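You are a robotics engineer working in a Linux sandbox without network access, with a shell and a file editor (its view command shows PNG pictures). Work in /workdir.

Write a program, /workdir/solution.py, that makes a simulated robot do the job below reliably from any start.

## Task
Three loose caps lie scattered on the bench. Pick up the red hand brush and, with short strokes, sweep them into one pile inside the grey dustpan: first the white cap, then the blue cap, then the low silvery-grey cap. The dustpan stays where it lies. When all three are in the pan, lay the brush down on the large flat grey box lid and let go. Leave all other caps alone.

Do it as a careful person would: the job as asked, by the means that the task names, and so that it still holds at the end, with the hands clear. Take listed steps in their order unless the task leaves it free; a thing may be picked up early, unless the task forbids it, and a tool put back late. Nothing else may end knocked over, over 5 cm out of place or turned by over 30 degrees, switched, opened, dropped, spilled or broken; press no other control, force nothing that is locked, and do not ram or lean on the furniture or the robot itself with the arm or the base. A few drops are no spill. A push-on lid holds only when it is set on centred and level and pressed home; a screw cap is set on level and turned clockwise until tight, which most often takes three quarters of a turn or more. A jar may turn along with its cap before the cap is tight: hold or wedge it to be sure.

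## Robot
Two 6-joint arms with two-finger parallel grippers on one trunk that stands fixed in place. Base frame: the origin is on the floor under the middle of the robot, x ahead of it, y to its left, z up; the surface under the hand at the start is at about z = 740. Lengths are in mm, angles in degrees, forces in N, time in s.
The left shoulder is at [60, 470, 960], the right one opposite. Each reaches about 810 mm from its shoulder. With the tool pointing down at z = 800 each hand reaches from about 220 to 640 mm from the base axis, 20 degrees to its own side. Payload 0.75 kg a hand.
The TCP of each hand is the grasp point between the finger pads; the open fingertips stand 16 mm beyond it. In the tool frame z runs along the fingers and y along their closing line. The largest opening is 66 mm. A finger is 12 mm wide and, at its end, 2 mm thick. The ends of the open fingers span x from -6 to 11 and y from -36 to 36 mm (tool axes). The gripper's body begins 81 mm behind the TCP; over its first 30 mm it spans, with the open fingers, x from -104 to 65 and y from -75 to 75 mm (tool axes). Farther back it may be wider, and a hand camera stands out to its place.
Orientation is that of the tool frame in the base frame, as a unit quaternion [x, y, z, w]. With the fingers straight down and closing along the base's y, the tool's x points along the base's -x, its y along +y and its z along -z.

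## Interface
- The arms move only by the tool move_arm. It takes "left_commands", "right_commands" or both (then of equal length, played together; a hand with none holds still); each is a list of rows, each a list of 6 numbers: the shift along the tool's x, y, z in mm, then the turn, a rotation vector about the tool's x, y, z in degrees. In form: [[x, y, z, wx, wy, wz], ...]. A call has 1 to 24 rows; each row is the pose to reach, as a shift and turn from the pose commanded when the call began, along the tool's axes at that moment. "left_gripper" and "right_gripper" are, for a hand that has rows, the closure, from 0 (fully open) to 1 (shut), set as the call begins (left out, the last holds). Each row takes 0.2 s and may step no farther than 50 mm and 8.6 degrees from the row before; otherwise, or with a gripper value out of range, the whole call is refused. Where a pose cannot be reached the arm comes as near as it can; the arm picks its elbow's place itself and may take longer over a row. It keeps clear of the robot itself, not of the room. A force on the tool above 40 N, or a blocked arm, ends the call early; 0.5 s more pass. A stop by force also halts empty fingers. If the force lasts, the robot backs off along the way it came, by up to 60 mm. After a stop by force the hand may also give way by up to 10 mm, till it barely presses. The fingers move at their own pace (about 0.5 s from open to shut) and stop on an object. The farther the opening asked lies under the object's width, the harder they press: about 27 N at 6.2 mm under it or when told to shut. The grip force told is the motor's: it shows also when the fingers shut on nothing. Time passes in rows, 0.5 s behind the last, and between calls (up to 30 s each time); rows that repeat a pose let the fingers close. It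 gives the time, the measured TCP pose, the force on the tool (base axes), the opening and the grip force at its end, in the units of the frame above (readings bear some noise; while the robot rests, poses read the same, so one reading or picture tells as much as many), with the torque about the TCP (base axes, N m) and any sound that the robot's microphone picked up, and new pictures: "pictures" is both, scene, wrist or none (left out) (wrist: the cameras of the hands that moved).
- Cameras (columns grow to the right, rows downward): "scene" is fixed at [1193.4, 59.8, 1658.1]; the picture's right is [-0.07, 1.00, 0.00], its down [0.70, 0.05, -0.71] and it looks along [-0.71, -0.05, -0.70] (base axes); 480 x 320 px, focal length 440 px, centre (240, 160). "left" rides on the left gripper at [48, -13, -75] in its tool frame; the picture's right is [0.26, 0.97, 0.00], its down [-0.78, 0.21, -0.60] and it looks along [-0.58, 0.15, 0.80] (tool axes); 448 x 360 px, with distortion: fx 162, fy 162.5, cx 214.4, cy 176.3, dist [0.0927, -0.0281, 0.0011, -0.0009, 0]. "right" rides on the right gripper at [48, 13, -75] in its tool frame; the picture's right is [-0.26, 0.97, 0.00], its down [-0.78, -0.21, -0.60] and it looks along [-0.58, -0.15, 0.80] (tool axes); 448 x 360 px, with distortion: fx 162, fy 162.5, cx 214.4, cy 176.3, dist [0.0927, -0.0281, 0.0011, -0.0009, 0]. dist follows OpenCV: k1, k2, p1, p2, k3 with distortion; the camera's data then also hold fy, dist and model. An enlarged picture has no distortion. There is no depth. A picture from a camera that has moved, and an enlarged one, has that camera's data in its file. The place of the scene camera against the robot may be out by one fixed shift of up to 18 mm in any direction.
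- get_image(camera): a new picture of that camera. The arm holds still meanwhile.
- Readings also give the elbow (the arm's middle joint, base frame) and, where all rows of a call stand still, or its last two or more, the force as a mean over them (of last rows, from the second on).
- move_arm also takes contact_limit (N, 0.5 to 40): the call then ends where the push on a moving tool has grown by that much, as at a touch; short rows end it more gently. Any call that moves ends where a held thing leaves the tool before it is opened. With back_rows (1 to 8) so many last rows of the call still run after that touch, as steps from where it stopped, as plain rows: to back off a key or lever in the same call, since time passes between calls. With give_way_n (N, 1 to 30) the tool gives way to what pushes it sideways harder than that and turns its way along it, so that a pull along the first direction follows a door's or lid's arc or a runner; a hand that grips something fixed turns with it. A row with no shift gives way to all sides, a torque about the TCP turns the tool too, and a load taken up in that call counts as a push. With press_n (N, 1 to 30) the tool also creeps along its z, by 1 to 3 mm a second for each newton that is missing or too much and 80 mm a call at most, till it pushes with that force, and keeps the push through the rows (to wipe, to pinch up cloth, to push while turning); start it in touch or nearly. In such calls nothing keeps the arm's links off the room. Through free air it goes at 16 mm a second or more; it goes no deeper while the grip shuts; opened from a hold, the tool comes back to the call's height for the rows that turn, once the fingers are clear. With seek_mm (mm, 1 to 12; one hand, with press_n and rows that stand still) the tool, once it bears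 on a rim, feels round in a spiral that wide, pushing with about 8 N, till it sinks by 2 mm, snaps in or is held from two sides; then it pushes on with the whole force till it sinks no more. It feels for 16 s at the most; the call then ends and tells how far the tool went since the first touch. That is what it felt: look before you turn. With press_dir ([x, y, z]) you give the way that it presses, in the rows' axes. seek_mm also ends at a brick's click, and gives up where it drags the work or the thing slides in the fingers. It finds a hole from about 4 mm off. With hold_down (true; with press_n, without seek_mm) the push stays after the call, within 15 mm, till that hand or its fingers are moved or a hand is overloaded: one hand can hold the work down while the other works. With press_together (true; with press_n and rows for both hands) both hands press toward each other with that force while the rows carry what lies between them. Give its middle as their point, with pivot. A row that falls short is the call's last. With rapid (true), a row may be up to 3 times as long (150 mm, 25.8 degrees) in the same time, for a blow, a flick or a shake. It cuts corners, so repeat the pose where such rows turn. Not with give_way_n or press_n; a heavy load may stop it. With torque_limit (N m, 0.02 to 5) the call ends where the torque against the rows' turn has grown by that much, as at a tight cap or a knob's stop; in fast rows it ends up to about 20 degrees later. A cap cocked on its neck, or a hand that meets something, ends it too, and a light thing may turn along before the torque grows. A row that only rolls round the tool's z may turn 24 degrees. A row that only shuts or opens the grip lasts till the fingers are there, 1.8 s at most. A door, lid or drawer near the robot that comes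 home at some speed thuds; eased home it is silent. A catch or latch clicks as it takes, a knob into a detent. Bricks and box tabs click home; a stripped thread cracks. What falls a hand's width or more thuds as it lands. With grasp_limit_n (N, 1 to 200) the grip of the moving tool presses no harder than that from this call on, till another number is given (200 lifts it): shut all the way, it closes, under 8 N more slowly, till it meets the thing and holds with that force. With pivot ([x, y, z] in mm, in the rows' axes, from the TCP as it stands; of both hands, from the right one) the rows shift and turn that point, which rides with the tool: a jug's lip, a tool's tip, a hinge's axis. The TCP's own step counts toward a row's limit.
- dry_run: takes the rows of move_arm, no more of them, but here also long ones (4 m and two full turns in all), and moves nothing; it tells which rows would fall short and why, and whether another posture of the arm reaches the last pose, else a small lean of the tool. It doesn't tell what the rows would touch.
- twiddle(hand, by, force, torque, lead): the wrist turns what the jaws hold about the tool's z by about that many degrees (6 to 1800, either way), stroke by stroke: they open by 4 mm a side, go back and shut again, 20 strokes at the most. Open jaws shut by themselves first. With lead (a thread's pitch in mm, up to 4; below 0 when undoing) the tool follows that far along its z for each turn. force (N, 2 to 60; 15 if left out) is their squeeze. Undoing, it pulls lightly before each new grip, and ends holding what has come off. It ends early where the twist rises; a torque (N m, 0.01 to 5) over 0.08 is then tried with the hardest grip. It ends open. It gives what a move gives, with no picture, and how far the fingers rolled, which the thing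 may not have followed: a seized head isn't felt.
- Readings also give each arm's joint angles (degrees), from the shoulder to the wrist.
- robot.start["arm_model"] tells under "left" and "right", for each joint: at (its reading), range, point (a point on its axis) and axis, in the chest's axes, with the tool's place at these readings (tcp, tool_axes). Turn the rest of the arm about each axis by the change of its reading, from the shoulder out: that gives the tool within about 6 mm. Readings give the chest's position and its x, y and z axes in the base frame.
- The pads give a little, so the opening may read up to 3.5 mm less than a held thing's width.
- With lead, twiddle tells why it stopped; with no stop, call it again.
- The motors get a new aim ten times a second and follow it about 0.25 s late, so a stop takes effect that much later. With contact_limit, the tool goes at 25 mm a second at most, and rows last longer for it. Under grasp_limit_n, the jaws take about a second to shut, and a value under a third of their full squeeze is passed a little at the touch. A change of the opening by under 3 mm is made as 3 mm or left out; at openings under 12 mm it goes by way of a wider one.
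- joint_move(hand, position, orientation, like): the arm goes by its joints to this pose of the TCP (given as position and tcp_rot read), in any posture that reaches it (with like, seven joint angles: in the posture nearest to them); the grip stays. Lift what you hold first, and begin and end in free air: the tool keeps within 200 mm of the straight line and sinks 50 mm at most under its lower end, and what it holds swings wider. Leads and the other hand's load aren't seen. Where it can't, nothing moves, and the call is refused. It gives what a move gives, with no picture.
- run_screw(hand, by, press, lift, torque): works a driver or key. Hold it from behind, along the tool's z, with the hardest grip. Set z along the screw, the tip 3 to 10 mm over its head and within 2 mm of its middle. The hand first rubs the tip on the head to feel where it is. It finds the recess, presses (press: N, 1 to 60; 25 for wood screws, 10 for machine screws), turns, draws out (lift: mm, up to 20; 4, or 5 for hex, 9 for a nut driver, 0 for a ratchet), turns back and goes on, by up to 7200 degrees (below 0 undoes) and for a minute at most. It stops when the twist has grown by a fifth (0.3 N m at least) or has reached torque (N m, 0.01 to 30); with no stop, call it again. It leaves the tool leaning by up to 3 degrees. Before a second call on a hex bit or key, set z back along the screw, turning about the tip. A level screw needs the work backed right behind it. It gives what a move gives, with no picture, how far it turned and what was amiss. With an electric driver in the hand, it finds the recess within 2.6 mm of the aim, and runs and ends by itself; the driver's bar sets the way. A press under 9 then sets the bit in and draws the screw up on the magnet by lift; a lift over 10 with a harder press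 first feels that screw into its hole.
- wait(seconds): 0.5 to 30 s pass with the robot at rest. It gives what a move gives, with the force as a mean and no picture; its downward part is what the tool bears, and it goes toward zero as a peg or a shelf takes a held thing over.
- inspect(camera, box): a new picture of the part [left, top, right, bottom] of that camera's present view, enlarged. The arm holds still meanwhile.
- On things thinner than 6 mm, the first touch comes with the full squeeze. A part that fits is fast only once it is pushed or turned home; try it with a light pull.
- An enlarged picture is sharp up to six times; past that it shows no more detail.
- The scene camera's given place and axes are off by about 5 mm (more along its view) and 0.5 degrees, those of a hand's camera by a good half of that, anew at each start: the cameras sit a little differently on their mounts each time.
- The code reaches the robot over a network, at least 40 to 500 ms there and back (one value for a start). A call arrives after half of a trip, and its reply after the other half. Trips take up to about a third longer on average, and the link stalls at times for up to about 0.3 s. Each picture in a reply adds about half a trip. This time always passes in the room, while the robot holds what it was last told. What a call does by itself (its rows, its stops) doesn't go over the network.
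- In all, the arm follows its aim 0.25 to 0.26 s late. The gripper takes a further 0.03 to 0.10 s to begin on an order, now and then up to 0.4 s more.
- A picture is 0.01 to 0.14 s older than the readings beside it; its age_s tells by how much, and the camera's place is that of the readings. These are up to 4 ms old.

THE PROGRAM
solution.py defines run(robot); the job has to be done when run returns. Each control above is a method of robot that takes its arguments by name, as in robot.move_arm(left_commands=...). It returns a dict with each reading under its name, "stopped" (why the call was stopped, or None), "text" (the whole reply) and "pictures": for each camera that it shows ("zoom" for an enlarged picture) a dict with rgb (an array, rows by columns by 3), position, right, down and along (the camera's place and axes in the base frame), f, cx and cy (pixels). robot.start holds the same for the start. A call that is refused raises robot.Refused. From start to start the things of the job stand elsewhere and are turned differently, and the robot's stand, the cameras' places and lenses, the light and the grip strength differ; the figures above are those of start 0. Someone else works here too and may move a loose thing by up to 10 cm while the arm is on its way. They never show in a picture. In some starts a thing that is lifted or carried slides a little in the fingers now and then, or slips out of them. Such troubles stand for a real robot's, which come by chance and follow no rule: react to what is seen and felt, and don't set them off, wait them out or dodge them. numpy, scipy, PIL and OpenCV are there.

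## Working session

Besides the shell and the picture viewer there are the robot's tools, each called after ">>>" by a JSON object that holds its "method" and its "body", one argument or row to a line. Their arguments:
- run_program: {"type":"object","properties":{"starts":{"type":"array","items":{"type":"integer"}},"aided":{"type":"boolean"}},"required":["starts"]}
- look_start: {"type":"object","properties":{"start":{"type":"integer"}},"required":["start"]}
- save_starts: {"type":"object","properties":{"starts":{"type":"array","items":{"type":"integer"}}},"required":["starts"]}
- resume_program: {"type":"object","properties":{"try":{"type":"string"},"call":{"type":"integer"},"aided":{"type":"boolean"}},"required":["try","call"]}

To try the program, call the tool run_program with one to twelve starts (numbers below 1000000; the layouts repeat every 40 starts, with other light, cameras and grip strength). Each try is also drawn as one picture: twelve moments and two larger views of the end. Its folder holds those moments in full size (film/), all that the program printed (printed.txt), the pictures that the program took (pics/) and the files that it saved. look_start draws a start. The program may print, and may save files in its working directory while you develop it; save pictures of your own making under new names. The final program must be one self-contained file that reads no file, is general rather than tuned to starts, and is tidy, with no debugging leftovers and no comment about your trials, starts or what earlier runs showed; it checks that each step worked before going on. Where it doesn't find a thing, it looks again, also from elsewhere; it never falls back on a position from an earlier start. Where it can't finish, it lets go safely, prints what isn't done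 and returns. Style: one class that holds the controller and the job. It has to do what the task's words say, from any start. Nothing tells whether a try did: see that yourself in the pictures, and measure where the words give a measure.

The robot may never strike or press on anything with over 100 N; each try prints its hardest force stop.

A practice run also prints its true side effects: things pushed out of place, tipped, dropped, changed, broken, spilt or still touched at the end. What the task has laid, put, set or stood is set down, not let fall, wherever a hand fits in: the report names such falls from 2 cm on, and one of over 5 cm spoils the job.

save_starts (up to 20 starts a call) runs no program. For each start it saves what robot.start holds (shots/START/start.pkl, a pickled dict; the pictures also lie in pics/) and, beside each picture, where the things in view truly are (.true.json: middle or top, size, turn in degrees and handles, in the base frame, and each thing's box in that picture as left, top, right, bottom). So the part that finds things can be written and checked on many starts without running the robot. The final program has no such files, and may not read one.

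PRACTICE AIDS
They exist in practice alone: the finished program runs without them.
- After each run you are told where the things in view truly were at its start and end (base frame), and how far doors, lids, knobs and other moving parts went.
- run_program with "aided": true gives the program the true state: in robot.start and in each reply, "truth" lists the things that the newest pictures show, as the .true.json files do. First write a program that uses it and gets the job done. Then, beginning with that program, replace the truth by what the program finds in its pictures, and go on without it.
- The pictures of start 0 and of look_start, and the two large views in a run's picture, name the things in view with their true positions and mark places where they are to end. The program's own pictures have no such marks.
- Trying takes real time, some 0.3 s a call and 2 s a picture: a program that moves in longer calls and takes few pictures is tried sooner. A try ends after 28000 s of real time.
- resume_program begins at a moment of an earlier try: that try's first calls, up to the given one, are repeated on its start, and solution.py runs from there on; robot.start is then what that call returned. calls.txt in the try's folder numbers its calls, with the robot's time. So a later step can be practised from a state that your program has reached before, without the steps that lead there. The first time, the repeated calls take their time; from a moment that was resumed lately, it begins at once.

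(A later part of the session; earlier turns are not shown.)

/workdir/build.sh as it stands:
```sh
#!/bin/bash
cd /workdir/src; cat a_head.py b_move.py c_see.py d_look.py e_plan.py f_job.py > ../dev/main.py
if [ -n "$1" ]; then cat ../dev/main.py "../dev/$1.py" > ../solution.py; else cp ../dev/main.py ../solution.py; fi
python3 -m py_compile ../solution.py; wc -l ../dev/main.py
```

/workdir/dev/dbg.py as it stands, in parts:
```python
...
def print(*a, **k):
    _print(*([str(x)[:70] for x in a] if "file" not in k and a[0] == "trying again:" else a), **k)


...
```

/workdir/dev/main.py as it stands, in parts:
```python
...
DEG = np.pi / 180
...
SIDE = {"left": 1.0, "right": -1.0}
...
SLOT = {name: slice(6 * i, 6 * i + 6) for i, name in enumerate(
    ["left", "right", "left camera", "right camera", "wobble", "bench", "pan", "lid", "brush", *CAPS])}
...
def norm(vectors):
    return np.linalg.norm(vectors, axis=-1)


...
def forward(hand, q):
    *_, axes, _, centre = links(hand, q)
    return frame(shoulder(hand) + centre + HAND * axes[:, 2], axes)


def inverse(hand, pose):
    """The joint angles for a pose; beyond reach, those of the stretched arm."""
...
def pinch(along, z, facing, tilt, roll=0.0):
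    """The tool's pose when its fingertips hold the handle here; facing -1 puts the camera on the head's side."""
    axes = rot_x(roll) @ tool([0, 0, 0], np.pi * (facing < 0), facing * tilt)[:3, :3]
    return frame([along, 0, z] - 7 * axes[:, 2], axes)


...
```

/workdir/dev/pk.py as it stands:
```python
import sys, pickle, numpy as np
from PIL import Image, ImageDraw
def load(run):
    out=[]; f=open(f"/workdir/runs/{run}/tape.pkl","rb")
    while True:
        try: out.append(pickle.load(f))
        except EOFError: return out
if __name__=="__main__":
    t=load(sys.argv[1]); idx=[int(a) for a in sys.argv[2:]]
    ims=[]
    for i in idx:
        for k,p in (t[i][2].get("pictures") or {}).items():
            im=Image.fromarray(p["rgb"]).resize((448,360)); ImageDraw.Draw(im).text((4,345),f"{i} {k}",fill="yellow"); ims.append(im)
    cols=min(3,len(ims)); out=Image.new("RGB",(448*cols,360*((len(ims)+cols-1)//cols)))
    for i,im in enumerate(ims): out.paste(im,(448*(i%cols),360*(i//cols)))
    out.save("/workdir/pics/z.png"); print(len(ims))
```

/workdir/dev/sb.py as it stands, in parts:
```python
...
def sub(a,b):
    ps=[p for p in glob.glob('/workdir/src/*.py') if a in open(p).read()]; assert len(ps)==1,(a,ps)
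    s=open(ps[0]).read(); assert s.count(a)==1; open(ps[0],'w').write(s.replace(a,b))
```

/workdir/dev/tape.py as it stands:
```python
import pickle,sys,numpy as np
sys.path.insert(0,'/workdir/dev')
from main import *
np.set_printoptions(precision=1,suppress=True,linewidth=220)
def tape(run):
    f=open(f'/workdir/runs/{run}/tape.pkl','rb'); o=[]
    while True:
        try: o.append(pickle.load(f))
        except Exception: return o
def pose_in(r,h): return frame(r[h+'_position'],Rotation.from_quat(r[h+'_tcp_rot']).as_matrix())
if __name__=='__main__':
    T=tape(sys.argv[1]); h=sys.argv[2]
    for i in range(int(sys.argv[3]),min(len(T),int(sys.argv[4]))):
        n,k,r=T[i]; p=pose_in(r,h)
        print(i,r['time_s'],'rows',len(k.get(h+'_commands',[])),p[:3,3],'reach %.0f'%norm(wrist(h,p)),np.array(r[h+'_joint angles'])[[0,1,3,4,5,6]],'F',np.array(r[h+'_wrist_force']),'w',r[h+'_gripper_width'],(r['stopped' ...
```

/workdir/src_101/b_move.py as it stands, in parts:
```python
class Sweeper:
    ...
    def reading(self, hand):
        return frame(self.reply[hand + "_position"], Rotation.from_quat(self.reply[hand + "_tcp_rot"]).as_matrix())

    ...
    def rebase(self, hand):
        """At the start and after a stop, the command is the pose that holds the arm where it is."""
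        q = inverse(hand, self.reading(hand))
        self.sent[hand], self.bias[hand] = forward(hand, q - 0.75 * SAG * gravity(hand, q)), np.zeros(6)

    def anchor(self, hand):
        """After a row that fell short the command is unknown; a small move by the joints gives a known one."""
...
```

```bash
cd /workdir/dev; cat sb.py; PYTHONPATH=. python - <<'E'
from sb import sub
sub('f_job','''        for lean, along, hand, facing in product((0, 25, -25, 40, -40), (-112, -80, -128), SIDE, (1, -1)):
            grips = [pinch(along, z + abs(lean) / 7, facing, tilt * DEG, lean * DEG)
                     for tilt in (0, 20, 35, 48, -20, -35, -50)]
''','''        choices = (0, 20, 35, 48, -20), (-35,)  # leaning far over the brush's head, the hand may touch it
        for tilts, lean, along, hand, facing in product(choices, (0, 25, -25, 40, -40), (-112, -80, -128), SIDE, (1, -1)):
            grips = [pinch(along, z + abs(lean) / 7, facing, tilt * DEG, lean * DEG) for tilt in tilts]
''')
E
cd ..; awk 'length>120' src/*.py
```

```text
import glob
def sub(a,b):
    ps=[p for p in glob.glob('/workdir/src/*.py') if a in open(p).read()]; assert len(ps)==1,(a,ps)
    s=open(ps[0]).read(); assert s.count(a)==1; open(ps[0],'w').write(s.replace(a,b))Traceback (most recent call last):
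  File "<stdin>", line 2, in <module>
TypeError: sub() takes 2 positional arguments but 3 were given
```

```bash
cd /workdir/dev; PYTHONPATH=. python - <<'E'
from sb import sub
sub('''        for lean, along, hand, facing in product((0, 25, -25, 40, -40), (-112, -80, -128), SIDE, (1, -1)):
            grips = [pinch(along, z + abs(lean) / 7, facing, tilt * DEG, lean * DEG)
                     for tilt in (0, 20, 35, 48, -20, -35, -50)]
''','''        leans, tilting = (0, 25, -25, 40, -40), ((0, 20, 35, 48, -20), (-35,))  # at the last it may touch the head
        for tilts, lean, along, hand, facing in product(tilting, leans, (-112, -80, -128), SIDE, (1, -1)):
            grips = [pinch(along, z + abs(lean) / 7, facing, tilt * DEG, lean * DEG) for tilt in tilts]
''')
sub('''        """After a row that fell short the command is unknown; a small move by the joints gives a known one."""
        pose =''','''        """Once the arm has gone astray its command is unknown; a small move by the joints gives a known one."""
        self.rebase(hand)
        pose =''')
sub('''                if stopped or short:
                    self.rebase(hand)
                if short:
                    self.anchor(hand)
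''','''                if short:
                    self.anchor(hand)
                elif stopped:
                    self.rebase(hand)
''')
sub('''        for hand, (aim, sliding) in ends.items():
            miss = inverse(hand, self.reading(hand)) - aim
            if not touching and abs(miss).max() < 2.5 * DEG:
''','''        for hand, (aim, sliding) in {} if touching else ends.items():
            if norm((self.reading(hand) - forward(hand, aim))[:3, 3]) > ASTRAY:
                self.anchor(hand)
                raise InterruptedError("the hand didn't get where it was sent")
            miss = inverse(hand, self.reading(hand)) - aim
            if abs(miss).max() < 2.5 * DEG:
''')
sub('''PLATFORM_X, PLATFORM_TOP =''','''ASTRAY = 22.0  # a hand that ends this far from its aim has met something, or its command was changed
PLATFORM_X, PLATFORM_TOP =''')
sub('''        for hand, (aim, sliding) in {} if touching else ends.items():
''','''        if touching:
            return
        for hand, (aim, sliding) in ends.items():
''')
E
cd ..; awk 'length>120' src/*.py; sed -n 36,125p src/b_move.py
```

```text
        return self.grip if self.holder == hand else None

    def pose(self, hand):
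        """Where the tool truly is."""
        q = inverse(hand, self.reading(hand))
        return forward(hand, q + self.state[SLOT[hand]] + FLEX * gravity(hand, q))

    def rebase(self, hand):
        """At the start and after a stop, the command is the pose that holds the arm where it is."""
        q = inverse(hand, self.reading(hand))
        self.sent[hand], self.bias[hand] = forward(hand, q - 0.75 * SAG * gravity(hand, q)), np.zeros(6)

    def anchor(self, hand):
        """Once the arm has gone astray its command is unknown; a small move by the joints gives a known one."""
        self.rebase(hand)
        pose = raised(forward(hand, np.clip(inverse(hand, self.reading(hand)), JOINT_LOW, JOINT_HIGH)), 15)
        try:
            self.reply = self.robot.joint_move(hand=hand, position=pose[:3, 3].tolist(),
                                               orientation=Rotation.from_matrix(pose[:3, :3]).as_quat().tolist(),
                                               like=self.reply[hand + "_joint angles"])
        except self.robot.Refused:
            return
        if self.reply["stopped"]:
            self.rebase(hand)
        else:
            self.sent[hand] = pose

    def play(self, paths, pictures=False, **options):
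        """Command these poses, one to a row."""
        count = max(map(len, paths.values()))
        paths = {hand: path + path[-1:] * (count - len(path)) for hand, path in paths.items()}
        for first in range(0, count, 24):
            call = dict(options)
            for hand, path in paths.items():
                start, part = self.sent[hand], path[first:first + 24]
                call[hand + "_commands"] = [[*local(start, pose[:3, 3]).tolist(),
                                             *(turn_between(start, pose) / DEG).tolist()] for pose in part]
            if pictures and first + 24 >= count:
                call["pictures"] = "wrist"
            self.reply = self.robot.move_arm(**call)
            stopped, short = self.reply["stopped"], "out of reach" in self.reply["text"]
            for hand, path in paths.items():
                self.sent[hand] = path[first:first + 24][-1]
                if short:
                    self.anchor(hand)
                elif stopped:
                    self.rebase(hand)
            if self.holder and self.opening(self.holder) < 8:
                self.note_fall()
                raise InterruptedError("the brush left the hand")
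            if stopped or short:
                raise InterruptedError(stopped or "a pose was out of reach")

    def move(self, paths, touching=False, **options):
        """Take the tools through these true poses, leading each joint by its sag and friction."""
        mm, degrees = (149, 25) if options.get("rapid") else (49, 8.5)
        rows, ends = {}, {}
        for hand, path in paths.items():
            q, bias = inverse(hand, self.reading(hand)), self.bias[hand]
            load = gravity(hand, q)
            band = FRICTION + FRICTION_BY_LOAD * abs(load)
            pull = np.clip((inverse(hand, self.sent[hand]) + SAG * load + bias - q) / band, -1, 1)
            rows[hand] = [self.sent[hand]]
            for pose in path:
                aim = np.clip(inverse(hand, pose), JOINT_LOW - 2 * DEG, JOINT_HIGH + 2 * DEG)
                load = gravity(hand, aim)
                aim -= self.state[SLOT[hand]] + FLEX * load
                pull = np.clip(pull + (aim - q) / (0.08 * DEG), -1, 1)
                if len(rows[hand]) == 1:
                    tensed = forward(hand, q - SAG * gravity(hand, q) - bias + 0.9 * pull * band)
                    rows[hand] += straight(rows[hand][-1], tensed, mm, degrees)
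                led = np.clip(aim - SAG * load - bias + pull * (FRICTION + FRICTION_BY_LOAD * abs(load)), *JOINT_STOPS)
                spare = STALL_LOAD - shoulder_load(hand, pose, self.held(hand))
                slowed = 1 if options.get("rapid") else (q[1] - aim[1]) / DEG / max(0.8, 2.6 * spare)
                rows[hand] += straight(rows[hand][-1], forward(hand, led), mm, degrees, slowed)
                q = aim
            ends[hand] = q, abs(pull) > 0.99
        self.play({hand: poses[1:] for hand, poses in rows.items()}, **options)
        if touching:
            return
        for hand, (aim, sliding) in ends.items():
            if norm((self.reading(hand) - forward(hand, aim))[:3, 3]) > ASTRAY:
                self.anchor(hand)
                raise InterruptedError("the hand didn't get where it was sent")
            miss = inverse(hand, self.reading(hand)) - aim
            if abs(miss).max() < 2.5 * DEG:
                self.bias[hand] = np.clip(self.bias[hand] + 0.5 * sliding * np.clip(miss, -0.01, 0.01), -0.02, 0.02)

    def relax(self, hand):
        """Take the strain out of the arm, so that it stays where it is when the fingers let go."""
```

```bash
cd /workdir; ./build.sh dbg
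```

```text
1855 ../dev/main.py
```

>>> {"method": "run_program", "body": {
  "starts": [2017,2044,552,757,1030,294],
  "aided": true
}}

```text
start 2017: the program ran to its end; ended at 1092 s after 424 calls; force stops 0; side effects: none; picture: runs/104_start2017/film.png
truly, at the start (base frame, mm): hand brush middle [341.0, -376.0, 779.0], turned 96.0 degrees; ribbed cap middle [604.0, -28.0, 753.0], turned 45.0 degrees; dustpan middle [507.0, 246.0, 772.0], turned 109.0 degrees; ribbed cap middle [354.0, -10.0, 753.0], turned 174.0 degrees; short-shot cap middle [280.0, 60.0, 748.0], turned -90.0 degrees; packing box lid middle [540.0, -340.0, 749.0], turned -90.0 degrees; mould cleaner spray button middle [800.0, -245.0, 929.0], slid to -0.0 (shut 0.0, open 3.0)
truly, at the end (base frame, mm): hand brush middle [538.0, -332.0, 797.0], turned 105.0 degrees; ribbed cap middle [507.0, 280.0, 757.0], turned 58.0 degrees; dustpan middle [507.0, 246.0, 772.0], turned 109.0 degrees; ribbed cap middle [453.0, 300.0, 757.0], turned -168.0 degrees; short-shot cap middle [497.0, 337.0, 753.0], turned -89.0 degrees; packing box lid middle [540.0, -340.0, 749.0], turned -90.0 degrees; marker pen middle [440.0, -700.0, 749.0], turned -70.0 degrees; sponge middle [540.0, -690.0, 756.0]
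truly, parts that move: mould cleaner spray button slides from 0 (shut) to 3 (open) mm: -0 at the start, -0 to -0 on the way, -0 at the end; mould release spray button slides from 0 (shut) to 3 (open) mm: -0 at the start, -0 to -0 on the way, -0 at the end; rust guard spray button slides from 0 (shut) to 3 (open) mm: -0 at the start, -0 to -0 on the way, -0 at the end
calls 424 swept 3 laid True wall 765

start 2044: the program ran to its end; ended at 482 s after 184 calls; force stops 0; side effects: none; picture: runs/104_start2044/film.png
truly, at the start (base frame, mm): hand brush middle [379.0, -182.0, 779.0], turned 100.0 degrees; ribbed cap middle [526.0, -41.0, 753.0], turned 153.0 degrees; dustpan middle [573.0, 293.0, 772.0], turned 62.0 degrees; ribbed cap middle [400.0, 10.0, 753.0], turned -90.0 degrees; short-shot cap middle [264.0, 94.0, 748.0], turned 130.0 degrees; packing box lid middle [567.0, -292.0, 749.0], turned 87.0 degrees
truly, at the end (base frame, mm): hand brush middle [223.0, 237.0, 758.0], turned 91.0 degrees; ribbed cap middle [748.0, 463.0, 753.0], turned 95.0 degrees; dustpan middle [573.0, 293.0, 772.0], turned 62.0 degrees; ribbed cap middle [400.0, 10.0, 753.0], turned -90.0 degrees; short-shot cap middle [192.0, 27.0, 769.0], turned 88.0 degrees; packing box lid middle [567.0, -292.0, 749.0], turned 87.0 degrees; marker pen middle [490.0, -650.0, 749.0], turned -70.0 degrees; sponge middle [590.0, -640.0, 756.0]
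truly, parts that move: right bench drawer slides from 0 (shut) to 360 (open) mm: 0 at the start, 0 to 0 on the way, 0 at the end; mould cleaner spray button slides from 0 (shut) to 3 (open) mm: -0 at the start, -0 to -0 on the way, -0 at the end; left bench drawer slides from 0 (shut) to 360 (open) mm: 0 at the start, 0 to 0 on the way, 0 at the end
trying again: the brush left the hand
trying again: the brush left the hand
trying again: the brush left the hand
stopping: no hand reaches the brush; not done: the white cap isn't in the pan, the blue cap isn't in the pan, the grey cap isn't in the pan, the brush isn't on the lid
calls 184 swept 0 laid False wall 387

start 552: the program ran to its end; ended at 1112 s after 407 calls; force stops 0; side effects: none; picture: runs/104_start552/film.png
truly, at the start (base frame, mm): hand brush middle [350.0, -178.0, 770.0], turned -116.0 degrees; ribbed cap middle [575.0, -25.0, 753.0], turned -38.0 degrees; dustpan middle [442.0, 395.0, 772.0], turned -16.0 degrees; ribbed cap middle [359.0, 72.0, 753.0], turned -126.0 degrees; short-shot cap middle [229.0, 154.0, 748.0], turned -159.0 degrees; packing box lid middle [540.0, -240.0, 749.0], turned -90.0 degrees
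truly, at the end (base frame, mm): hand brush middle [535.0, -245.0, 797.0], turned 103.0 degrees; ribbed cap middle [465.0, 382.0, 757.0], turned 26.0 degrees; dustpan middle [441.0, 395.0, 772.0], turned -16.0 degrees; ribbed cap middle [500.0, 321.0, 757.0], turned -165.0 degrees; short-shot cap middle [523.0, 380.0, 753.0], turned -162.0 degrees; packing box lid middle [540.0, -240.0, 749.0], turned -90.0 degrees; marker pen middle [440.0, -600.0, 749.0], turned -70.0 degrees; sponge middle [540.0, -590.0, 756.0]
truly, parts that move: mould release spray button slides from 0 (shut) to 3 (open) mm: -0 at the start, -0 to -0 on the way, -0 at the end; mould cleaner spray button slides from 0 (shut) to 3 (open) mm: -0 at the start, -0 to -0 on the way, -0 at the end; rust guard spray button slides from 0 (shut) to 3 (open) mm: -0 at the start, -0 to -0 on the way, -0 at the end
trying again: the brush left the hand
calls 407 swept 3 laid True wall 778

start 757: the program ran to its end; ended at 1245 s after 495 calls; force stops 0; side effects: none; picture: runs/104_start757/film.png
truly, at the start (base frame, mm): hand brush middle [289.0, -409.0, 779.0], turned 80.0 degrees; ribbed cap middle [619.0, -124.0, 753.0], turned -173.0 degrees; dustpan middle [526.0, 182.0, 772.0], turned 44.0 degrees; ribbed cap middle [402.0, -101.0, 753.0], turned -125.0 degrees; short-shot cap middle [263.0, -11.0, 748.0], turned -112.0 degrees; packing box lid middle [548.0, -408.0, 749.0], turned -90.0 degrees
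truly, at the end (base frame, mm): hand brush middle [546.0, -403.0, 797.0], turned 105.0 degrees; ribbed cap middle [542.0, 208.0, 757.0], turned -176.0 degrees; dustpan middle [526.0, 182.0, 772.0], turned 44.0 degrees; ribbed cap middle [597.0, 191.0, 757.0], turned -152.0 degrees; short-shot cap middle [586.0, 247.0, 753.0], turned 119.0 degrees; packing box lid middle [548.0, -408.0, 749.0], turned -90.0 degrees; marker pen middle [490.0, -750.0, 749.0], turned -70.0 degrees
truly, parts that move: mould cleaner spray button slides from 0 (shut) to 3 (open) mm: -0 at the start, -0 to -0 on the way, -0 at the end; rust guard spray button slides from 0 (shut) to 3 (open) mm: -0 at the start, -0 to -0 on the way, -0 at the end
calls 495 swept 3 laid True wall 918

start 1030: the program ran to its end; ended at 944 s after 355 calls; force stops 0; side effects: none; picture: runs/104_start1030/film.png
truly, at the start (base frame, mm): hand brush middle [266.0, -277.0, 779.0], turned 71.0 degrees; ribbed cap middle [556.0, -84.0, 753.0], turned 59.0 degrees; dustpan middle [611.0, 285.0, 772.0], turned 121.0 degrees; ribbed cap middle [380.0, 3.0, 753.0], turned 20.0 degrees; short-shot cap middle [320.0, 110.0, 748.0], turned 33.0 degrees; packing box lid middle [561.0, -350.0, 749.0], turned -90.0 degrees; left bench drawer middle [333.0, 150.0, 616.0], slid to 0.0 (shut 0.0, open 360.0)
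truly, at the end (base frame, mm): hand brush middle [561.0, -345.0, 797.0], turned 106.0 degrees; ribbed cap middle [606.0, 313.0, 757.0], turned 70.0 degrees; dustpan middle [611.0, 285.0, 772.0], turned 121.0 degrees; ribbed cap middle [546.0, 324.0, 757.0], turned 35.0 degrees; short-shot cap middle [586.0, 366.0, 753.0], turned 25.0 degrees; packing box lid middle [561.0, -350.0, 749.0], turned -90.0 degrees; marker pen middle [490.0, -650.0, 749.0], turned -70.0 degrees; sponge middle [590.0, -640.0, 756.0]
truly, parts that move: left bench drawer slides from 0 (shut) to 360 (open) mm: 0 at the start, 0 to 0 on the way, 0 at the end; right bench drawer slides from 0 (shut) to 360 (open) mm: 0 at the start, 0 to 0 on the way, 0 at the end; mould cleaner spray button slides from 0 (shut) to 3 (open) mm: -0 at the start, -0 to -0 on the way, -0 at the end; power on button slides from 0 (shut) to 3 (open) mm: -0 at the start, -0 to -0 on the way, -0 at the end
trying again: the brush left the hand
calls 355 swept 3 laid True wall 649

start 294: the program ran to its end; ended at 957 s after 388 calls; force stops 0; side effects: none; picture: runs/104_start294/film.png
truly, at the start (base frame, mm): hand brush middle [468.0, -232.0, 779.0], turned 86.0 degrees; ribbed cap middle [704.0, 195.0, 753.0], turned -164.0 degrees; dustpan middle [620.0, 456.0, 772.0], turned 171.0 degrees; ribbed cap middle [450.0, 160.0, 753.0], turned -90.0 degrees; short-shot cap middle [271.0, 232.0, 748.0], turned -119.0 degrees; packing box lid middle [640.0, -140.0, 749.0], turned -90.0 degrees
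truly, at the end (base frame, mm): hand brush middle [636.0, -138.0, 797.0], turned -120.0 degrees; ribbed cap middle [597.0, 465.0, 757.0], turned -148.0 degrees; dustpan middle [620.0, 456.0, 772.0], turned 171.0 degrees; ribbed cap middle [546.0, 441.0, 757.0], turned -91.0 degrees; short-shot cap middle [555.0, 505.0, 752.0], turned -68.0 degrees; packing box lid middle [640.0, -140.0, 749.0], turned -90.0 degrees; marker pen middle [540.0, -500.0, 749.0], turned -70.0 degrees
truly, parts that move: right bench drawer slides from 0 (shut) to 360 (open) mm: 0 at the start, 0 to 0 on the way, 0 at the end; mould release spray button slides from 0 (shut) to 3 (open) mm: -0 at the start, -0 to -0 on the way, -0 at the end; mould cleaner spray button slides from 0 (shut) to 3 (open) mm: -0 at the start, -0 to -0 on the way, -0 at the end; left bench drawer slides from 0 (shut) to 360 (open) mm: 0 at the start, 0 to 0 on the way, 0 at the end
trying again: the brush left the hand
calls 388 swept 3 laid True wall 706
```

```bash
cd /workdir; grep -v "look \|track_caps" runs/104_start2044/log.txt | tail -45 | cut -c1-170
```

```text
[84 208s] find_cap white[761 139] e[ 0 -9] pan[665 439]/-119 e[11 -5]/-0.9 door 939 age 4 seat 1/2 w 21.4 OFF along -2 side -0
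[84 208s] next_stroke white at [216.  229.5] dir 61 turn -180 L 110.0 hold [ 1. 60.  6.  0.]  price 37.6
[86 215s] sweep_stroke 
[88 226s] find_cap white[812 235] e[  0 -10] pan[665 439]/-119 e[11 -5]/-0.9 door 939 age 5 seat 8/12 w 21.4 OFF along -1 side 2
[101 247s] put brush[360 380]/-90/r0/z0 e[4 1]/-1.0
[102 249s] check_brush left True brush[368 377]/-90/r0/z-2 e[12 -2]/-0.8
[108 259s] settle 3/4
[108 259s] take left w 21.4 seat 3/4
[108 259s] next_stroke white at [112.9 234.4] dir 99 turn -142 L 25.0 hold [  1. 116.  14. -28.]  price 37.1
[110 267s] sweep_stroke 
[111 272s] find_cap white[820 245] e[  9 -16] pan[667 440]/-119 e[14 -5]/-0.8 door 939 age 1 seat 7/10 w 21.4 OFF along -8 side -4
[111 272s] next_stroke white at [ 96.6 227.6] dir 84 turn -158 L 90.0 hold [  1.  60.   3. -14.]  price 30.8
[113 279s] sweep_stroke 
[125 305s] put brush[600  80]/0/r0/z0 e[ 2 -9]/0.0
[126 309s] check_brush left True brush[600  83]/-1/r0/z-1 e[ 2 -6]/-1.1
[132 320s] settle 1/0
[132 320s] take left w 21.4 seat 1/0
[133 325s] find_cap white[832 338] e[13 -5] pan[664 441]/-119 e[11 -3]/-0.9 door 942 age 0 seat -2/-3 w 21.4 OFF along 3 side -1
[133 325s] next_stroke white at [  9.5 196.5] dir 106 turn -135 L 20.0 hold [  1.  92.   3. -14.]  price 26.3
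[135 333s] sweep_stroke 
[146 351s] put brush[600  80]/0/r0/z0 e[ 0 -3]/-1.0
[147 355s] check_brush left True brush[604  77]/-1/r0/z-1 e[ 4 -6]/-1.7
[153 366s] settle 3/2
[153 366s] take left w 21.4 seat 3/2
[154 370s] find_cap white[821 355] e[ 7 -5] pan[664 441]/-119 e[11 -4]/-0.9 door 945 age 0 seat 3/4 w 21.4 OFF along -1 side 5
[154 370s] next_stroke white at [ -1.1 179.2] dir 106 turn -135 L 115.0 hold [  1. 120.  25. -28.]  price 20.8
[156 378s] sweep_stroke 
[157 383s] find_cap white[795 467] e[12 -3] pan[664 441]/-119 e[11 -4]/-0.9 door 945 age 0 seat 3/4 w 21.4 OFF along -0 side -6
[157 383s] next_stroke white at [-86.2 102.1] dir -119 turn 0 L 40.0 hold [ -1.  92.   3. -14.]  price 12.2
[159 391s] sweep_stroke 
[160 394s] find_cap white[778 437] e[ 8 -5] pan[663 440]/-119 e[10 -4]/-0.8 door 945 age 0 seat 7/10 w 21.4 OFF along -5 side -1
[160 394s] next_stroke white at [-52.8 101.9] dir 136 turn -105 L 40.0 hold [  1. 120.  25. -28.]  price 10.6
[162 402s] sweep_stroke 
   STOPPED 164 stopped in row 6 (left hand): the held thing left 
[164 409s] put raised the brush left the hand
[166 415s] search_brush True brush[304 238]/78/r-90/z18 e[ 45 -12]/-4.4
[166 415s] find_brush brush[304 238]/78/r-90/z18 e[ 45 -12]/-4.4
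[168 424s] check_brush left True brush[302 241]/79/r-90/z18 e[43 -9]/-3.5
   STOPPED 172 stopped in row 6 (left hand): the held thing left 
[174 438s] search_brush True brush[234 249]/90/r180/z70 e[-19   2]/-3.5
[174 438s] find_brush brush[234 249]/90/r180/z70 e[-19   2]/-3.5
[176 446s] check_brush left True brush[233 250]/89/r180/z69 e[-20   3]/-3.7
   STOPPED 180 stopped in row 6 (left hand): the held thing left 
[182 459s] search_brush True brush[266 202]/87/r-90/z21 e[ 43 -35]/-3.7
[182 459s] find_brush brush[266 202]/87/r-90/z21 e[ 43 -35]/-3.7
```

View /workdir/runs/104_start2044/film.png

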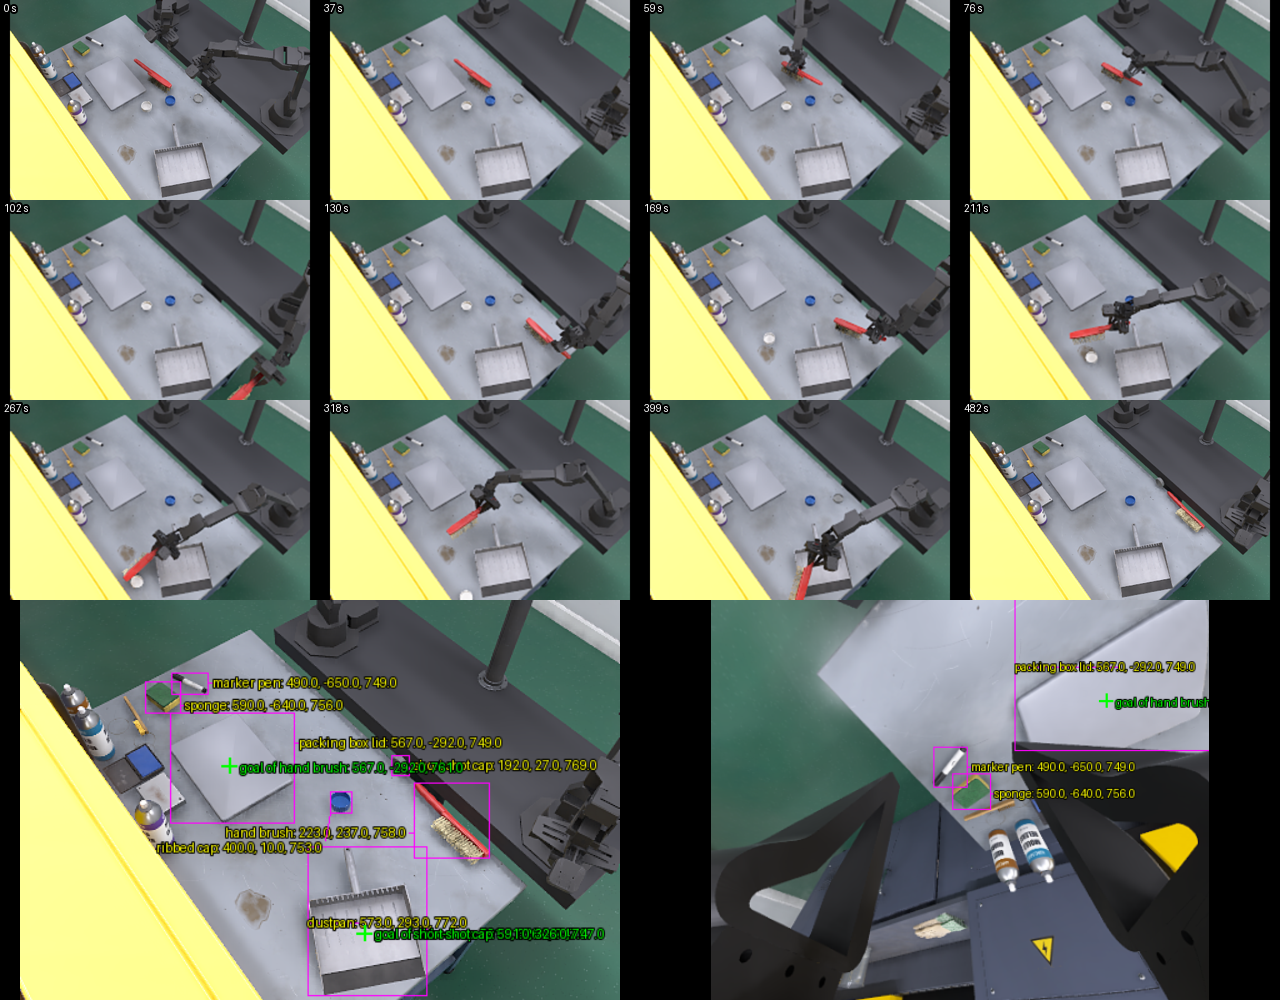

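```bash
cd /workdir/dev; python tape.py 104_start2044 left 160 184; python - <<'E'
from tape import *
T=tape('104_start2044')
for i in (163,164,170,171,172,178,179,180):
    n,k,r=T[i]; P=pose_in(r,'left'); print(i,{a:b for a,b in k.items() if 'commands' not in a},'x',P[:3,0].round(2).tolist(),'y',P[:3,1].round(2).tolist(),'z',P[:3,2].round(2).tolist(),r['left_gripper_force'], [l for l in r['text'].splitlines() if 'heard' in l])
for i in (166,168,174,176,182):
    print(i,[(t['name'],t.get('centre'),t.get('yaw')) for t in T[i][2].get('truth',[]) if 'cap' in t['name'] or 'brush' in t['name']])
E
python pk.py 104_start2044 165 168 173 176 181 182
```

```text
160 393.6 rows 10 [ 605.7  661.5 1034.8] reach 572 [-26.   33.6  49.5  19.9  78.7 -40. ] F [-25.9 -12.2 -11.2] w 21.4 
161 399.0 rows 18 [682.8 354.6 961.9] reach 554 [11.6 37.2 58.9 -4.3 51.9 68.3] F [-22.9   5.   -4.1] w 21.4 
162 402.4 rows 13 [664.7 389.7 873.2] reach 508 [ 8.8 37.  77.2 -6.5 33.1 69.7] F [-22.6   3.8  -1.4] w 21.4 
163 406.3 rows 16 [354.2 225.4 963.9] reach 501 [ 48.6  24.9  79.9 -17.8 103.6 141.1] F [ 14.8 -16.4  -4.2] w 21.4 
164 408.7 rows 7 [349.7 226.2 874.2] reach 474 [ 49.1  30.9  88.2 -17.2  90.  146.8] F [-3.8  6.3 -2.5] w 0.0 stopped in row 6 (
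165 410.9 rows 7 [ 385.7  193.6 1054.1] reach 525 [ 39.   15.2  71.    2.8  96.1 130.8] F [-0.6 -1.1 -8.9] w 0.0 
166 415.4 rows 18 [279.7 151.9 966.6] reach 389 [ 71.5   2.9 111.3 -36.9  63.5  92.3] F [  6.1 -16.1   0. ] w 0.0 
167 422.4 rows 3 [278.5 151.6 967.2] reach 387 [ 71.8   2.5 111.8 -37.3  62.9  92.4] F [  3.4 -11.9  -1.5] w 65.9 
168 423.9 rows 4 [205.  132.7 971.7] reach 410 [ 75.1   2.2 105.9 -16.4  70.6  83.8] F [-1.2  5.7 -6.4] w 65.9 
169 427.5 rows 14 [229.6 178.4 885.6] reach 415 [ 48.8  18.5 104.8  19.1  79.4 122.8] F [-9.1 11.7  2. ] w 44.2 
170 429.9 rows 9 [224.8 176.7 770.9] reach 400 [ 49.6  32.7 108.6  21.4  62.1 117.9] F [ 4.4 -2.2  6.2] w 44.2 
171 432.3 rows 3 [224.7 177.  770. ] reach 400 [ 49.6  32.7 108.7  21.4  61.9 117.9] F [ 3.4 -3.2  4.8] w 28.2 
172 434.6 rows 14 [224.7 177.3 914.8] reach 421 [ 49.6  15.3 103.3  18.8  83.6 125.2] F [ 0.6 -1.2  0.8] w 2.6 stopped in row 6 (
173 436.4 rows 5 [200.6 143.1 975. ] reach 422 [ 65.1   3.  102.9   2.9  76.4 142.3] F [ 1.4 -1.1 -7.5] w 0.0 
174 438.2 rows 5 [ 322.6  156.1 1054.6] reach 509 [ 48.9  11.1  76.8   2.5  94.  141. ] F [-11.7  13.1  -9.5] w 0.0 
175 444.0 rows 3 [ 323.9  156.  1055.3] reach 511 [ 48.7  11.5  76.1   2.5  94.6 141. ] F [-10.3  11.   -8.3] w 65.9 
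176 445.6 rows 4 [268.6 115.1 976.6] reach 517 [ 61.9  24.3  74.1  -4.9 100.1 154.3] F [-8.8 18.6 -5.9] w 65.9 
177 447.5 rows 6 [238.9 138.2 884.2] reach 440 [ 50.1  22.8  98.   22.6  78.8 133.6] F [ 1.9 -2.4  6.6] w 44.2 
178 449.9 rows 9 [234.3 137.6 770.6] reach 424 [ 50.6  35.5 102.5  25.7  62.1 127.4] F [ 6. -2. 13.] w 43.5 
179 452.3 rows 3 [232.6 137.6 767.6] reach 423 [ 50.8  35.9 102.6  25.8  61.8 127.1] F [-0.5  2.   5.7] w 27.5 
180 454.8 rows 15 [232.8 136.2 915.5] reach 445 [ 50.9  19.5  96.6  22.7  82.7 136. ] F [ 1.2 -0.4  1. ] w 0.0 stopped in row 6 (
181 456.5 rows 5 [293.3 207.  973.5] reach 418 [ 46.8   2.3 104.1   2.9  75.9 124.1] F [ 11.5 -12.8   3.4] w 0.0 
182 458.7 rows 7 [205.9 105.5 976.9] reach 540 [ 71.7  33.   65.3  -7.9 118.1 161.8] F [-6.7 20.4 -3.7] w 0.0 
183 479.9 rows 24 [ 386.   425.8 1101.5] reach 461 [11.6 -8.6 92.2 -6.4 91.8 55.1] F [15.6 -4.2  8.8] w 0.0 
163 {} x [0.02, -0.84, -0.55] y [-1.0, -0.06, 0.06] z [-0.08, 0.54, -0.83] 32.0 []
164 {} x [0.03, -0.83, -0.55] y [-1.0, -0.07, 0.05] z [-0.08, 0.55, -0.83] 25.8 []
170 {} x [-0.13, -0.99, 0.01] y [-0.87, 0.12, 0.48] z [-0.47, 0.06, -0.88] 0.1 []
171 {'grasp_limit_n': 10.0, 'left_gripper': 1.0} x [-0.13, -0.99, 0.01] y [-0.87, 0.12, 0.47] z [-0.47, 0.06, -0.88] 9.3 []
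172 {} x [-0.15, -0.99, 0.01] y [-0.87, 0.13, 0.47] z [-0.47, 0.06, -0.88] 0.1 []
178 {} x [0.05, -1.0, -0.0] y [-0.88, -0.05, 0.47] z [-0.47, -0.02, -0.88] 0.1 []
179 {'grasp_limit_n': 10.0, 'left_gripper': 1.0} x [0.05, -1.0, 0.0] y [-0.88, -0.04, 0.48] z [-0.48, -0.02, -0.88] 9.5 []
180 {} x [0.03, -1.0, 0.0] y [-0.88, -0.03, 0.48] z [-0.48, -0.02, -0.88] 0.1 []
166 [('hand brush', [259.0, 250.0, 758.0], 82.0), ('ribbed cap', [748.0, 463.0, 753.0], 95.0), ('ribbed cap', [400.0, 10.0, 753.0], -90.0), ('short-shot cap', [190.0, 127.0, 769.0], -90.0)]
168 [('hand brush', [259.0, 250.0, 758.0], 82.0), ('ribbed cap', [748.0, 463.0, 753.0], 95.0), ('ribbed cap', [400.0, 10.0, 753.0], -90.0), ('short-shot cap', [190.0, 127.0, 769.0], -90.0)]
174 [('hand brush', [253.0, 247.0, 758.0], 93.0), ('ribbed cap', [748.0, 463.0, 753.0], 95.0), ('ribbed cap', [400.0, 10.0, 753.0], -90.0), ('short-shot cap', [192.0, 27.0, 769.0], 88.0)]
176 [('hand brush', [253.0, 247.0, 758.0], 93.0), ('ribbed cap', [748.0, 463.0, 753.0], 95.0), ('ribbed cap', [400.0, 10.0, 753.0], -90.0), ('short-shot cap', [192.0, 27.0, 769.0], 88.0)]
182 [('hand brush', [223.0, 237.0, 758.0], 91.0), ('ribbed cap', [748.0, 463.0, 753.0], 95.0), ('ribbed cap', [400.0, 10.0, 753.0], -90.0), ('short-shot cap', [192.0, 27.0, 769.0], 88.0)]
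6
```

View /workdir/pics/z.png

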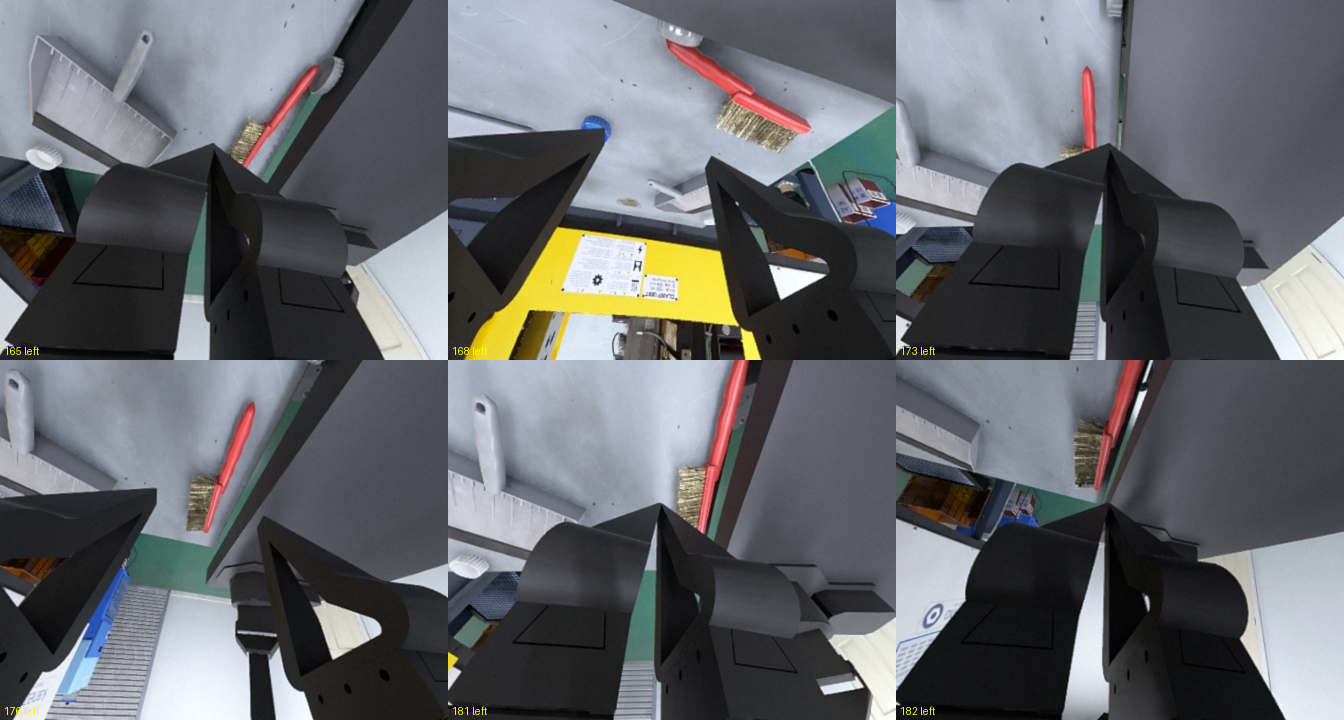

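```bash
cd /workdir/dev; python - <<'E'
import glob,os,sys
from tape import *
for p in sorted(glob.glob('/workdir/runs/*/tape.pkl')):
    run=os.path.basename(os.path.dirname(p)); T=tape(run)
    if int(run[:3])<56: continue
    for i,(n,k,r) in enumerate(T[:-2]):
        for h in SIDE:
            if k.get(h+'_gripper')==1.0 and k.get('grasp_limit_n')==10 and T[i-1][2][h+'_gripper_width']>40 and 'holder' in r and not r['holder']:
                P=pose_in(r,h); roll=r['state'][SLOT['brush']][5]/DEG
                if abs(P[2,1])>0.25: print(run,i,h,'lean %.0f x_z %.2f roll %.0f z %.0f'%(np.arcsin(P[2,1])/DEG,P[2,0],roll,P[2,3]),'w',[T[j][2][h+'_gripper_width'] for j in (i,i+1,i+2)])
E
```

```text
075_start419 91 left lean 40 x_z -0.43 roll -90 z 764 w [30.8, 6.8, 0.0]
084_start717 189 left lean -27 x_z 0.00 roll 90 z 771 w [27.8, 22.2, 21.8]
089_start757 44 right lean -25 x_z 0.56 roll 90 z 770 w [27.4, 20.5, 0.5]
104_start2044 171 left lean 28 x_z 0.01 roll -90 z 770 w [28.2, 2.6, 0.0]
104_start2044 179 left lean 28 x_z 0.00 roll 180 z 768 w [27.5, 0.0, 0.0]
```

```bash
cd /workdir/dev; for f in tnear.py tlay.py tdrop.py; do echo "== $f"; diff dbg.py $f | grep '^>' | head -50; done; ls -d ../runs/*start419 ../runs/*start717 ../runs/*start757
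```

```text
== tnear.py
>     return err(self, name) + " " + err(self, "pan") + f" age {self.pan_age} seat {seat_text(self)} w {self.opening('left'):.1f}" + o
> 
> 
> def brush_truth(self):
>     t = [t for t in self.robot.truth if t["name"] == "hand brush"]
>     if not t: return "no truth"
>     t = t[0]; h = np.array(t["handles"][0]); pan = self.pose_of("pan")
>     return (f"true tilt {t['tilt']} yaw {t['yaw']:.0f} centre z {t['centre'][2] - BENCH:.0f} handle z {h[2] - BENCH:.0f} in pan frame c{local(pan, t['centre'])[:2].round()} h{local(pan, h)[:2].round()}"
>             f" est r{self.state[SLOT['brush']][5] / DEG:.0f} p{self.state[SLOT['brush']][4] / DEG:.0f} handle err {(apply(self.pose_of('brush'), (-84, 0, 63)) - h).round()}")
> 
> 
> traced("find_brush", lambda self, r: "@@ " + brush_truth(self))
> traced("hang_and_lay", lambda self, r, *a: "@@")
> traced("roll_over", lambda self, r, *a: f"@@ {r}")
> traced("clasp", lambda self, r, hand, *a, **k: f"@@ {hand} w {self.opening(hand):.1f} " + brush_truth(self))
> 
> 
> traced("plan_laying", lambda self, r: f"@@ {r.hand} lean {np.arcsin(r.grip[2, 1]) / DEG:.0f} at {self.footprint()[:2, 3]}")
> 
> 
> def work(self):
>     self.survey(); rng = np.random.default_rng(int(self.spot_of("pan")[0] * 1000)); good = 0
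>     for trial, x in enumerate((340, 330, 322, 314, 0)):
>         try:
>             self.persist(lambda: self.get_brush("left"), lambda: self.holder == "left", 6)
>         except RuntimeError as e:
>             log("@@ FAILED", e); print("failed:", e); break
>         good = trial
>         if not x: break
>         brush = frame([x - 15, rng.uniform(270, 330), BENCH], rot_z((-90 + rng.uniform(-8, 8)) * DEG))
>         try:
>             self.put(brush @ frame([0, 0, 0], rot_x(17 * DEG)))
>         except InterruptedError: pass
>         log("@@ DROP", self.robot.n, x)
>         self.found.discard("brush")
>     print("recovered", good, "of", good + (good < 4))
> Sweeper.work = work
== tlay.py
>     s = Sweeper(robot); hand = "left"; along, facing = -80, -1
>     s.holder, s.grip = hand, pinch(along, HANDLE_HEIGHT, facing, 90 * DEG)
>     s.state[SLOT["pan"]] = [522, 428, BENCH, -58 * DEG, 0, 0]
>     spot = frame([420, 140, BENCH], rot_z(-30 * DEG))
>     def show(tag):
>         t = [t for t in s.reply.get("truth", []) if t["name"] == "hand brush"]; p = local(spot, s.reading(hand)[:3, 3]); o = ""
>         if t:
>             c, h = np.array(t[0]["centre"]), np.array(t[0]["handles"][0]); d = local(spot, h) - local(spot, c)
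>             o = f"centre {local(spot, c)} elev {np.degrees(np.arctan2(d[2], -d[0])):.0f} foot {t[0]['foot_top_z'][0]}"
>         print(tag, p, "F", local(frame([0, 0, 0], spot[:3, :3]), s.reply["left_wrist_force"]), o)
>     for first, lead in ((22, 10), (30, 10)):
>         arc = [(rot_y(pitch) @ [along - TUFT_TIP, 0, 22], tilt) for pitch, tilt in np.linspace((68, first), (0, 20), 16) * DEG]
>         base = [spot @ pinch(TUFT_TIP + at[0], at[2], facing, tilt) for at, tilt in arc]
>         path = [shifted(base[0], k * (3 * spot[:3, 0] + [0, 0, 1])) for k in np.arange(lead, 0, -5)] + base
>         try:
>             s.fly(hand, path[0]); s.move({hand: s.descent(hand, path[0])[:-1]}, touching=True, pictures=True); show("above")
>             for i, pose in enumerate(path[:-7]):
>                 s.move({hand: [pose]}, touching=True, pictures=True); show(f"{lead} {i} z{pose[2, 3] - BENCH:.0f}")
>         except InterruptedError as e:
>             show("STOP " + str(e)[30:75])
>         s.move({hand: s.flight(hand, raised(tool([422, 360, 1065], -90 * DEG, 0), 0))})
>         break
== tdrop.py
>     return err(self, name) + " " + err(self, "pan") + f" age {self.pan_age} seat {seat_text(self)} w {self.opening('left'):.1f}" + o
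> 
> 
> def brush_truth(self):
>     t = [t for t in self.robot.truth if t["name"] == "hand brush"]
>     if not t: return "no truth"
>     t = t[0]; h = np.array(t["handles"][0]); pan = self.pose_of("pan")
>     return (f"true tilt {t['tilt']} yaw {t['yaw']:.0f} centre z {t['centre'][2] - BENCH:.0f} handle z {h[2] - BENCH:.0f} in pan frame c{local(pan, t['centre'])[:2].round()} h{local(pan, h)[:2].round()}"
>             f" est r{self.state[SLOT['brush']][5] / DEG:.0f} p{self.state[SLOT['brush']][4] / DEG:.0f} handle err {(apply(self.pose_of('brush'), (-84, 0, 63)) - h).round()}")
> 
> 
> traced("find_brush", lambda self, r: "@@ " + brush_truth(self))
> traced("hang_and_lay", lambda self, r, *a: "@@")
> traced("roll_over", lambda self, r, *a: f"@@ {r}")
> traced("clasp", lambda self, r, hand, *a, **k: f"@@ {hand} w {self.opening(hand):.1f} " + brush_truth(self))
> 
> 
> def work(self):
>     self.survey(); rng = np.random.default_rng(int(self.spot_of("pan")[0] * 1000)); good = 0
>     for trial in range(6):
>         try:
>             self.persist(lambda: self.get_brush("left"), lambda: self.holder == "left", 6)
>         except RuntimeError as e:
>             log("@@ FAILED", e); print("failed:", e); break
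>         good = trial
>         if trial == 5: break
>         for _ in range(2000):
>             at = apply(self.pose_of("pan"), (rng.uniform(-80, 330), rng.uniform(-200, 200), 0)) * [1, 1, 0] + [0, 0, BENCH]
>             brush = frame(at, rot_z(rng.uniform(-np.pi, np.pi))) @ frame([-30, 0, 0])
>             pose = self.aloft("left", brush @ self.grip)
>             if self.edge_room(apply(brush, [(-60, 0, 0), (30, 0, 0), (130, 0, 0)])).min() > 60 and reachable("left", pose, self.grip): break
>         try:
>             self.fly("left", pose)
>             log("@@ DROP", self.robot.n, local(self.pose_of("pan"), at)[:2].round())
>             self.set_grip("left", 30)
>         except InterruptedError: pass
>         if self.holder: self.note_fall()
>     print("recovered", good, "of", good + (good < 5))
> Sweeper.work = work
../runs/075_start419
../runs/084_start717
../runs/088_start757
../runs/089_start757
../runs/104_start757
```

```bash
cd /workdir; grep -l "plan_laying" runs/*/log.txt | while read f; do echo "== $f"; grep -A2 "plan_laying @@.*lean -\?[234]" $f | cut -c1-140; grep "FAILED" $f; done | head -90; grep -l "@@ DROP" runs/*/log.txt | wc -l
```

```text
== runs/074_start445/log.txt
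== runs/074_start458/log.txt
21
```

```bash
cd /workdir; grep "@@" runs/074_start445/log.txt runs/074_start458/log.txt | cut -d: -f2- | cut -c1-130 | head -50; cat runs/074_start445/printed.txt
```

```text
[12 47s] clasp @@ right w 35.4 true tilt 2 yaw -87 centre z 39 handle z 63 in pan frame c[134. 659.] h[186. 591.] est r0 p1 handle
[29 82s] clasp @@ left w 21.3 true tilt 0 yaw -13 centre z 39 handle z 62 in pan frame c[117. 453.] h[196. 485.] est r0 p1 handle 
@@ DROP 43 340
[45 116s] find_brush @@ true tilt 177 yaw -98 centre z 30 handle z 11 in pan frame c[418. 198.] h[456. 120.] est r180 p3 handle er
[45 116s] plan_laying @@ left lean 0 at [271.7 276.7]
[49 130s] clasp @@ left w 21.9 true tilt 177 yaw -98 centre z 30 handle z 11 in pan frame c[419. 198.] h[457. 121.] est r180 p3 ha
[57 148s] hang_and_lay @@
[59 156s] find_brush @@ true tilt 0 yaw 91 centre z 39 handle z 63 in pan frame c[362. 161.] h[313. 231.] est r0 p2 handle err [-3
[63 166s] clasp @@ left w 21.9 true tilt 2 yaw 90 centre z 39 handle z 63 in pan frame c[366. 162.] h[320. 233.] est r0 p2 handle 
@@ DROP 74 330
@@ DROP 82 322
@@ DROP 87 314
[12 44s] clasp @@ right w 35.6 true tilt 3 yaw 75 centre z 39 handle z 63 in pan frame c[535. 436.] h[568. 515.] est r0 p2 handle 
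[29 82s] find_brush @@ true tilt 90 yaw -95 centre z 18 handle z 18 in pan frame c[391. 375.] h[350. 297.] est r-90 p1 handle err 
[33 94s] clasp @@ right w 30.6 true tilt 89 yaw -97 centre z 18 handle z 18 in pan frame c[387. 373.] h[342. 296.] est r-90 p1 han
[39 105s] roll_over @@ True
[42 115s] find_brush @@ true tilt 157 yaw -97 centre z 34 handle z 15 in pan frame c[369. 383.] h[338. 302.] est r180 p3 handle er
[42 115s] plan_laying @@ left lean 0 at [ 408.4 -140.7]
[47 134s] clasp @@ left w 27.5 true tilt 156 yaw -97 centre z 34 handle z 15 in pan frame c[367. 384.] h[337. 303.] est r180 p2 ha
[55 154s] hang_and_lay @@
[57 160s] find_brush @@ true tilt 0 yaw 0 centre z 39 handle z 63 in pan frame c[278. 192.] h[363. 181.] est r0 p2 handle err [ 1.
[62 173s] clasp @@ left w 21.6 true tilt 0 yaw -1 centre z 39 handle z 63 in pan frame c[278. 190.] h[362. 179.] est r0 p2 handle 
@@ DROP 71 340
@@ DROP 79 330
@@ DROP 87 322
@@ DROP 95 314
recovered 4 of 4
calls 87 swept 0 laid False wall 154
```

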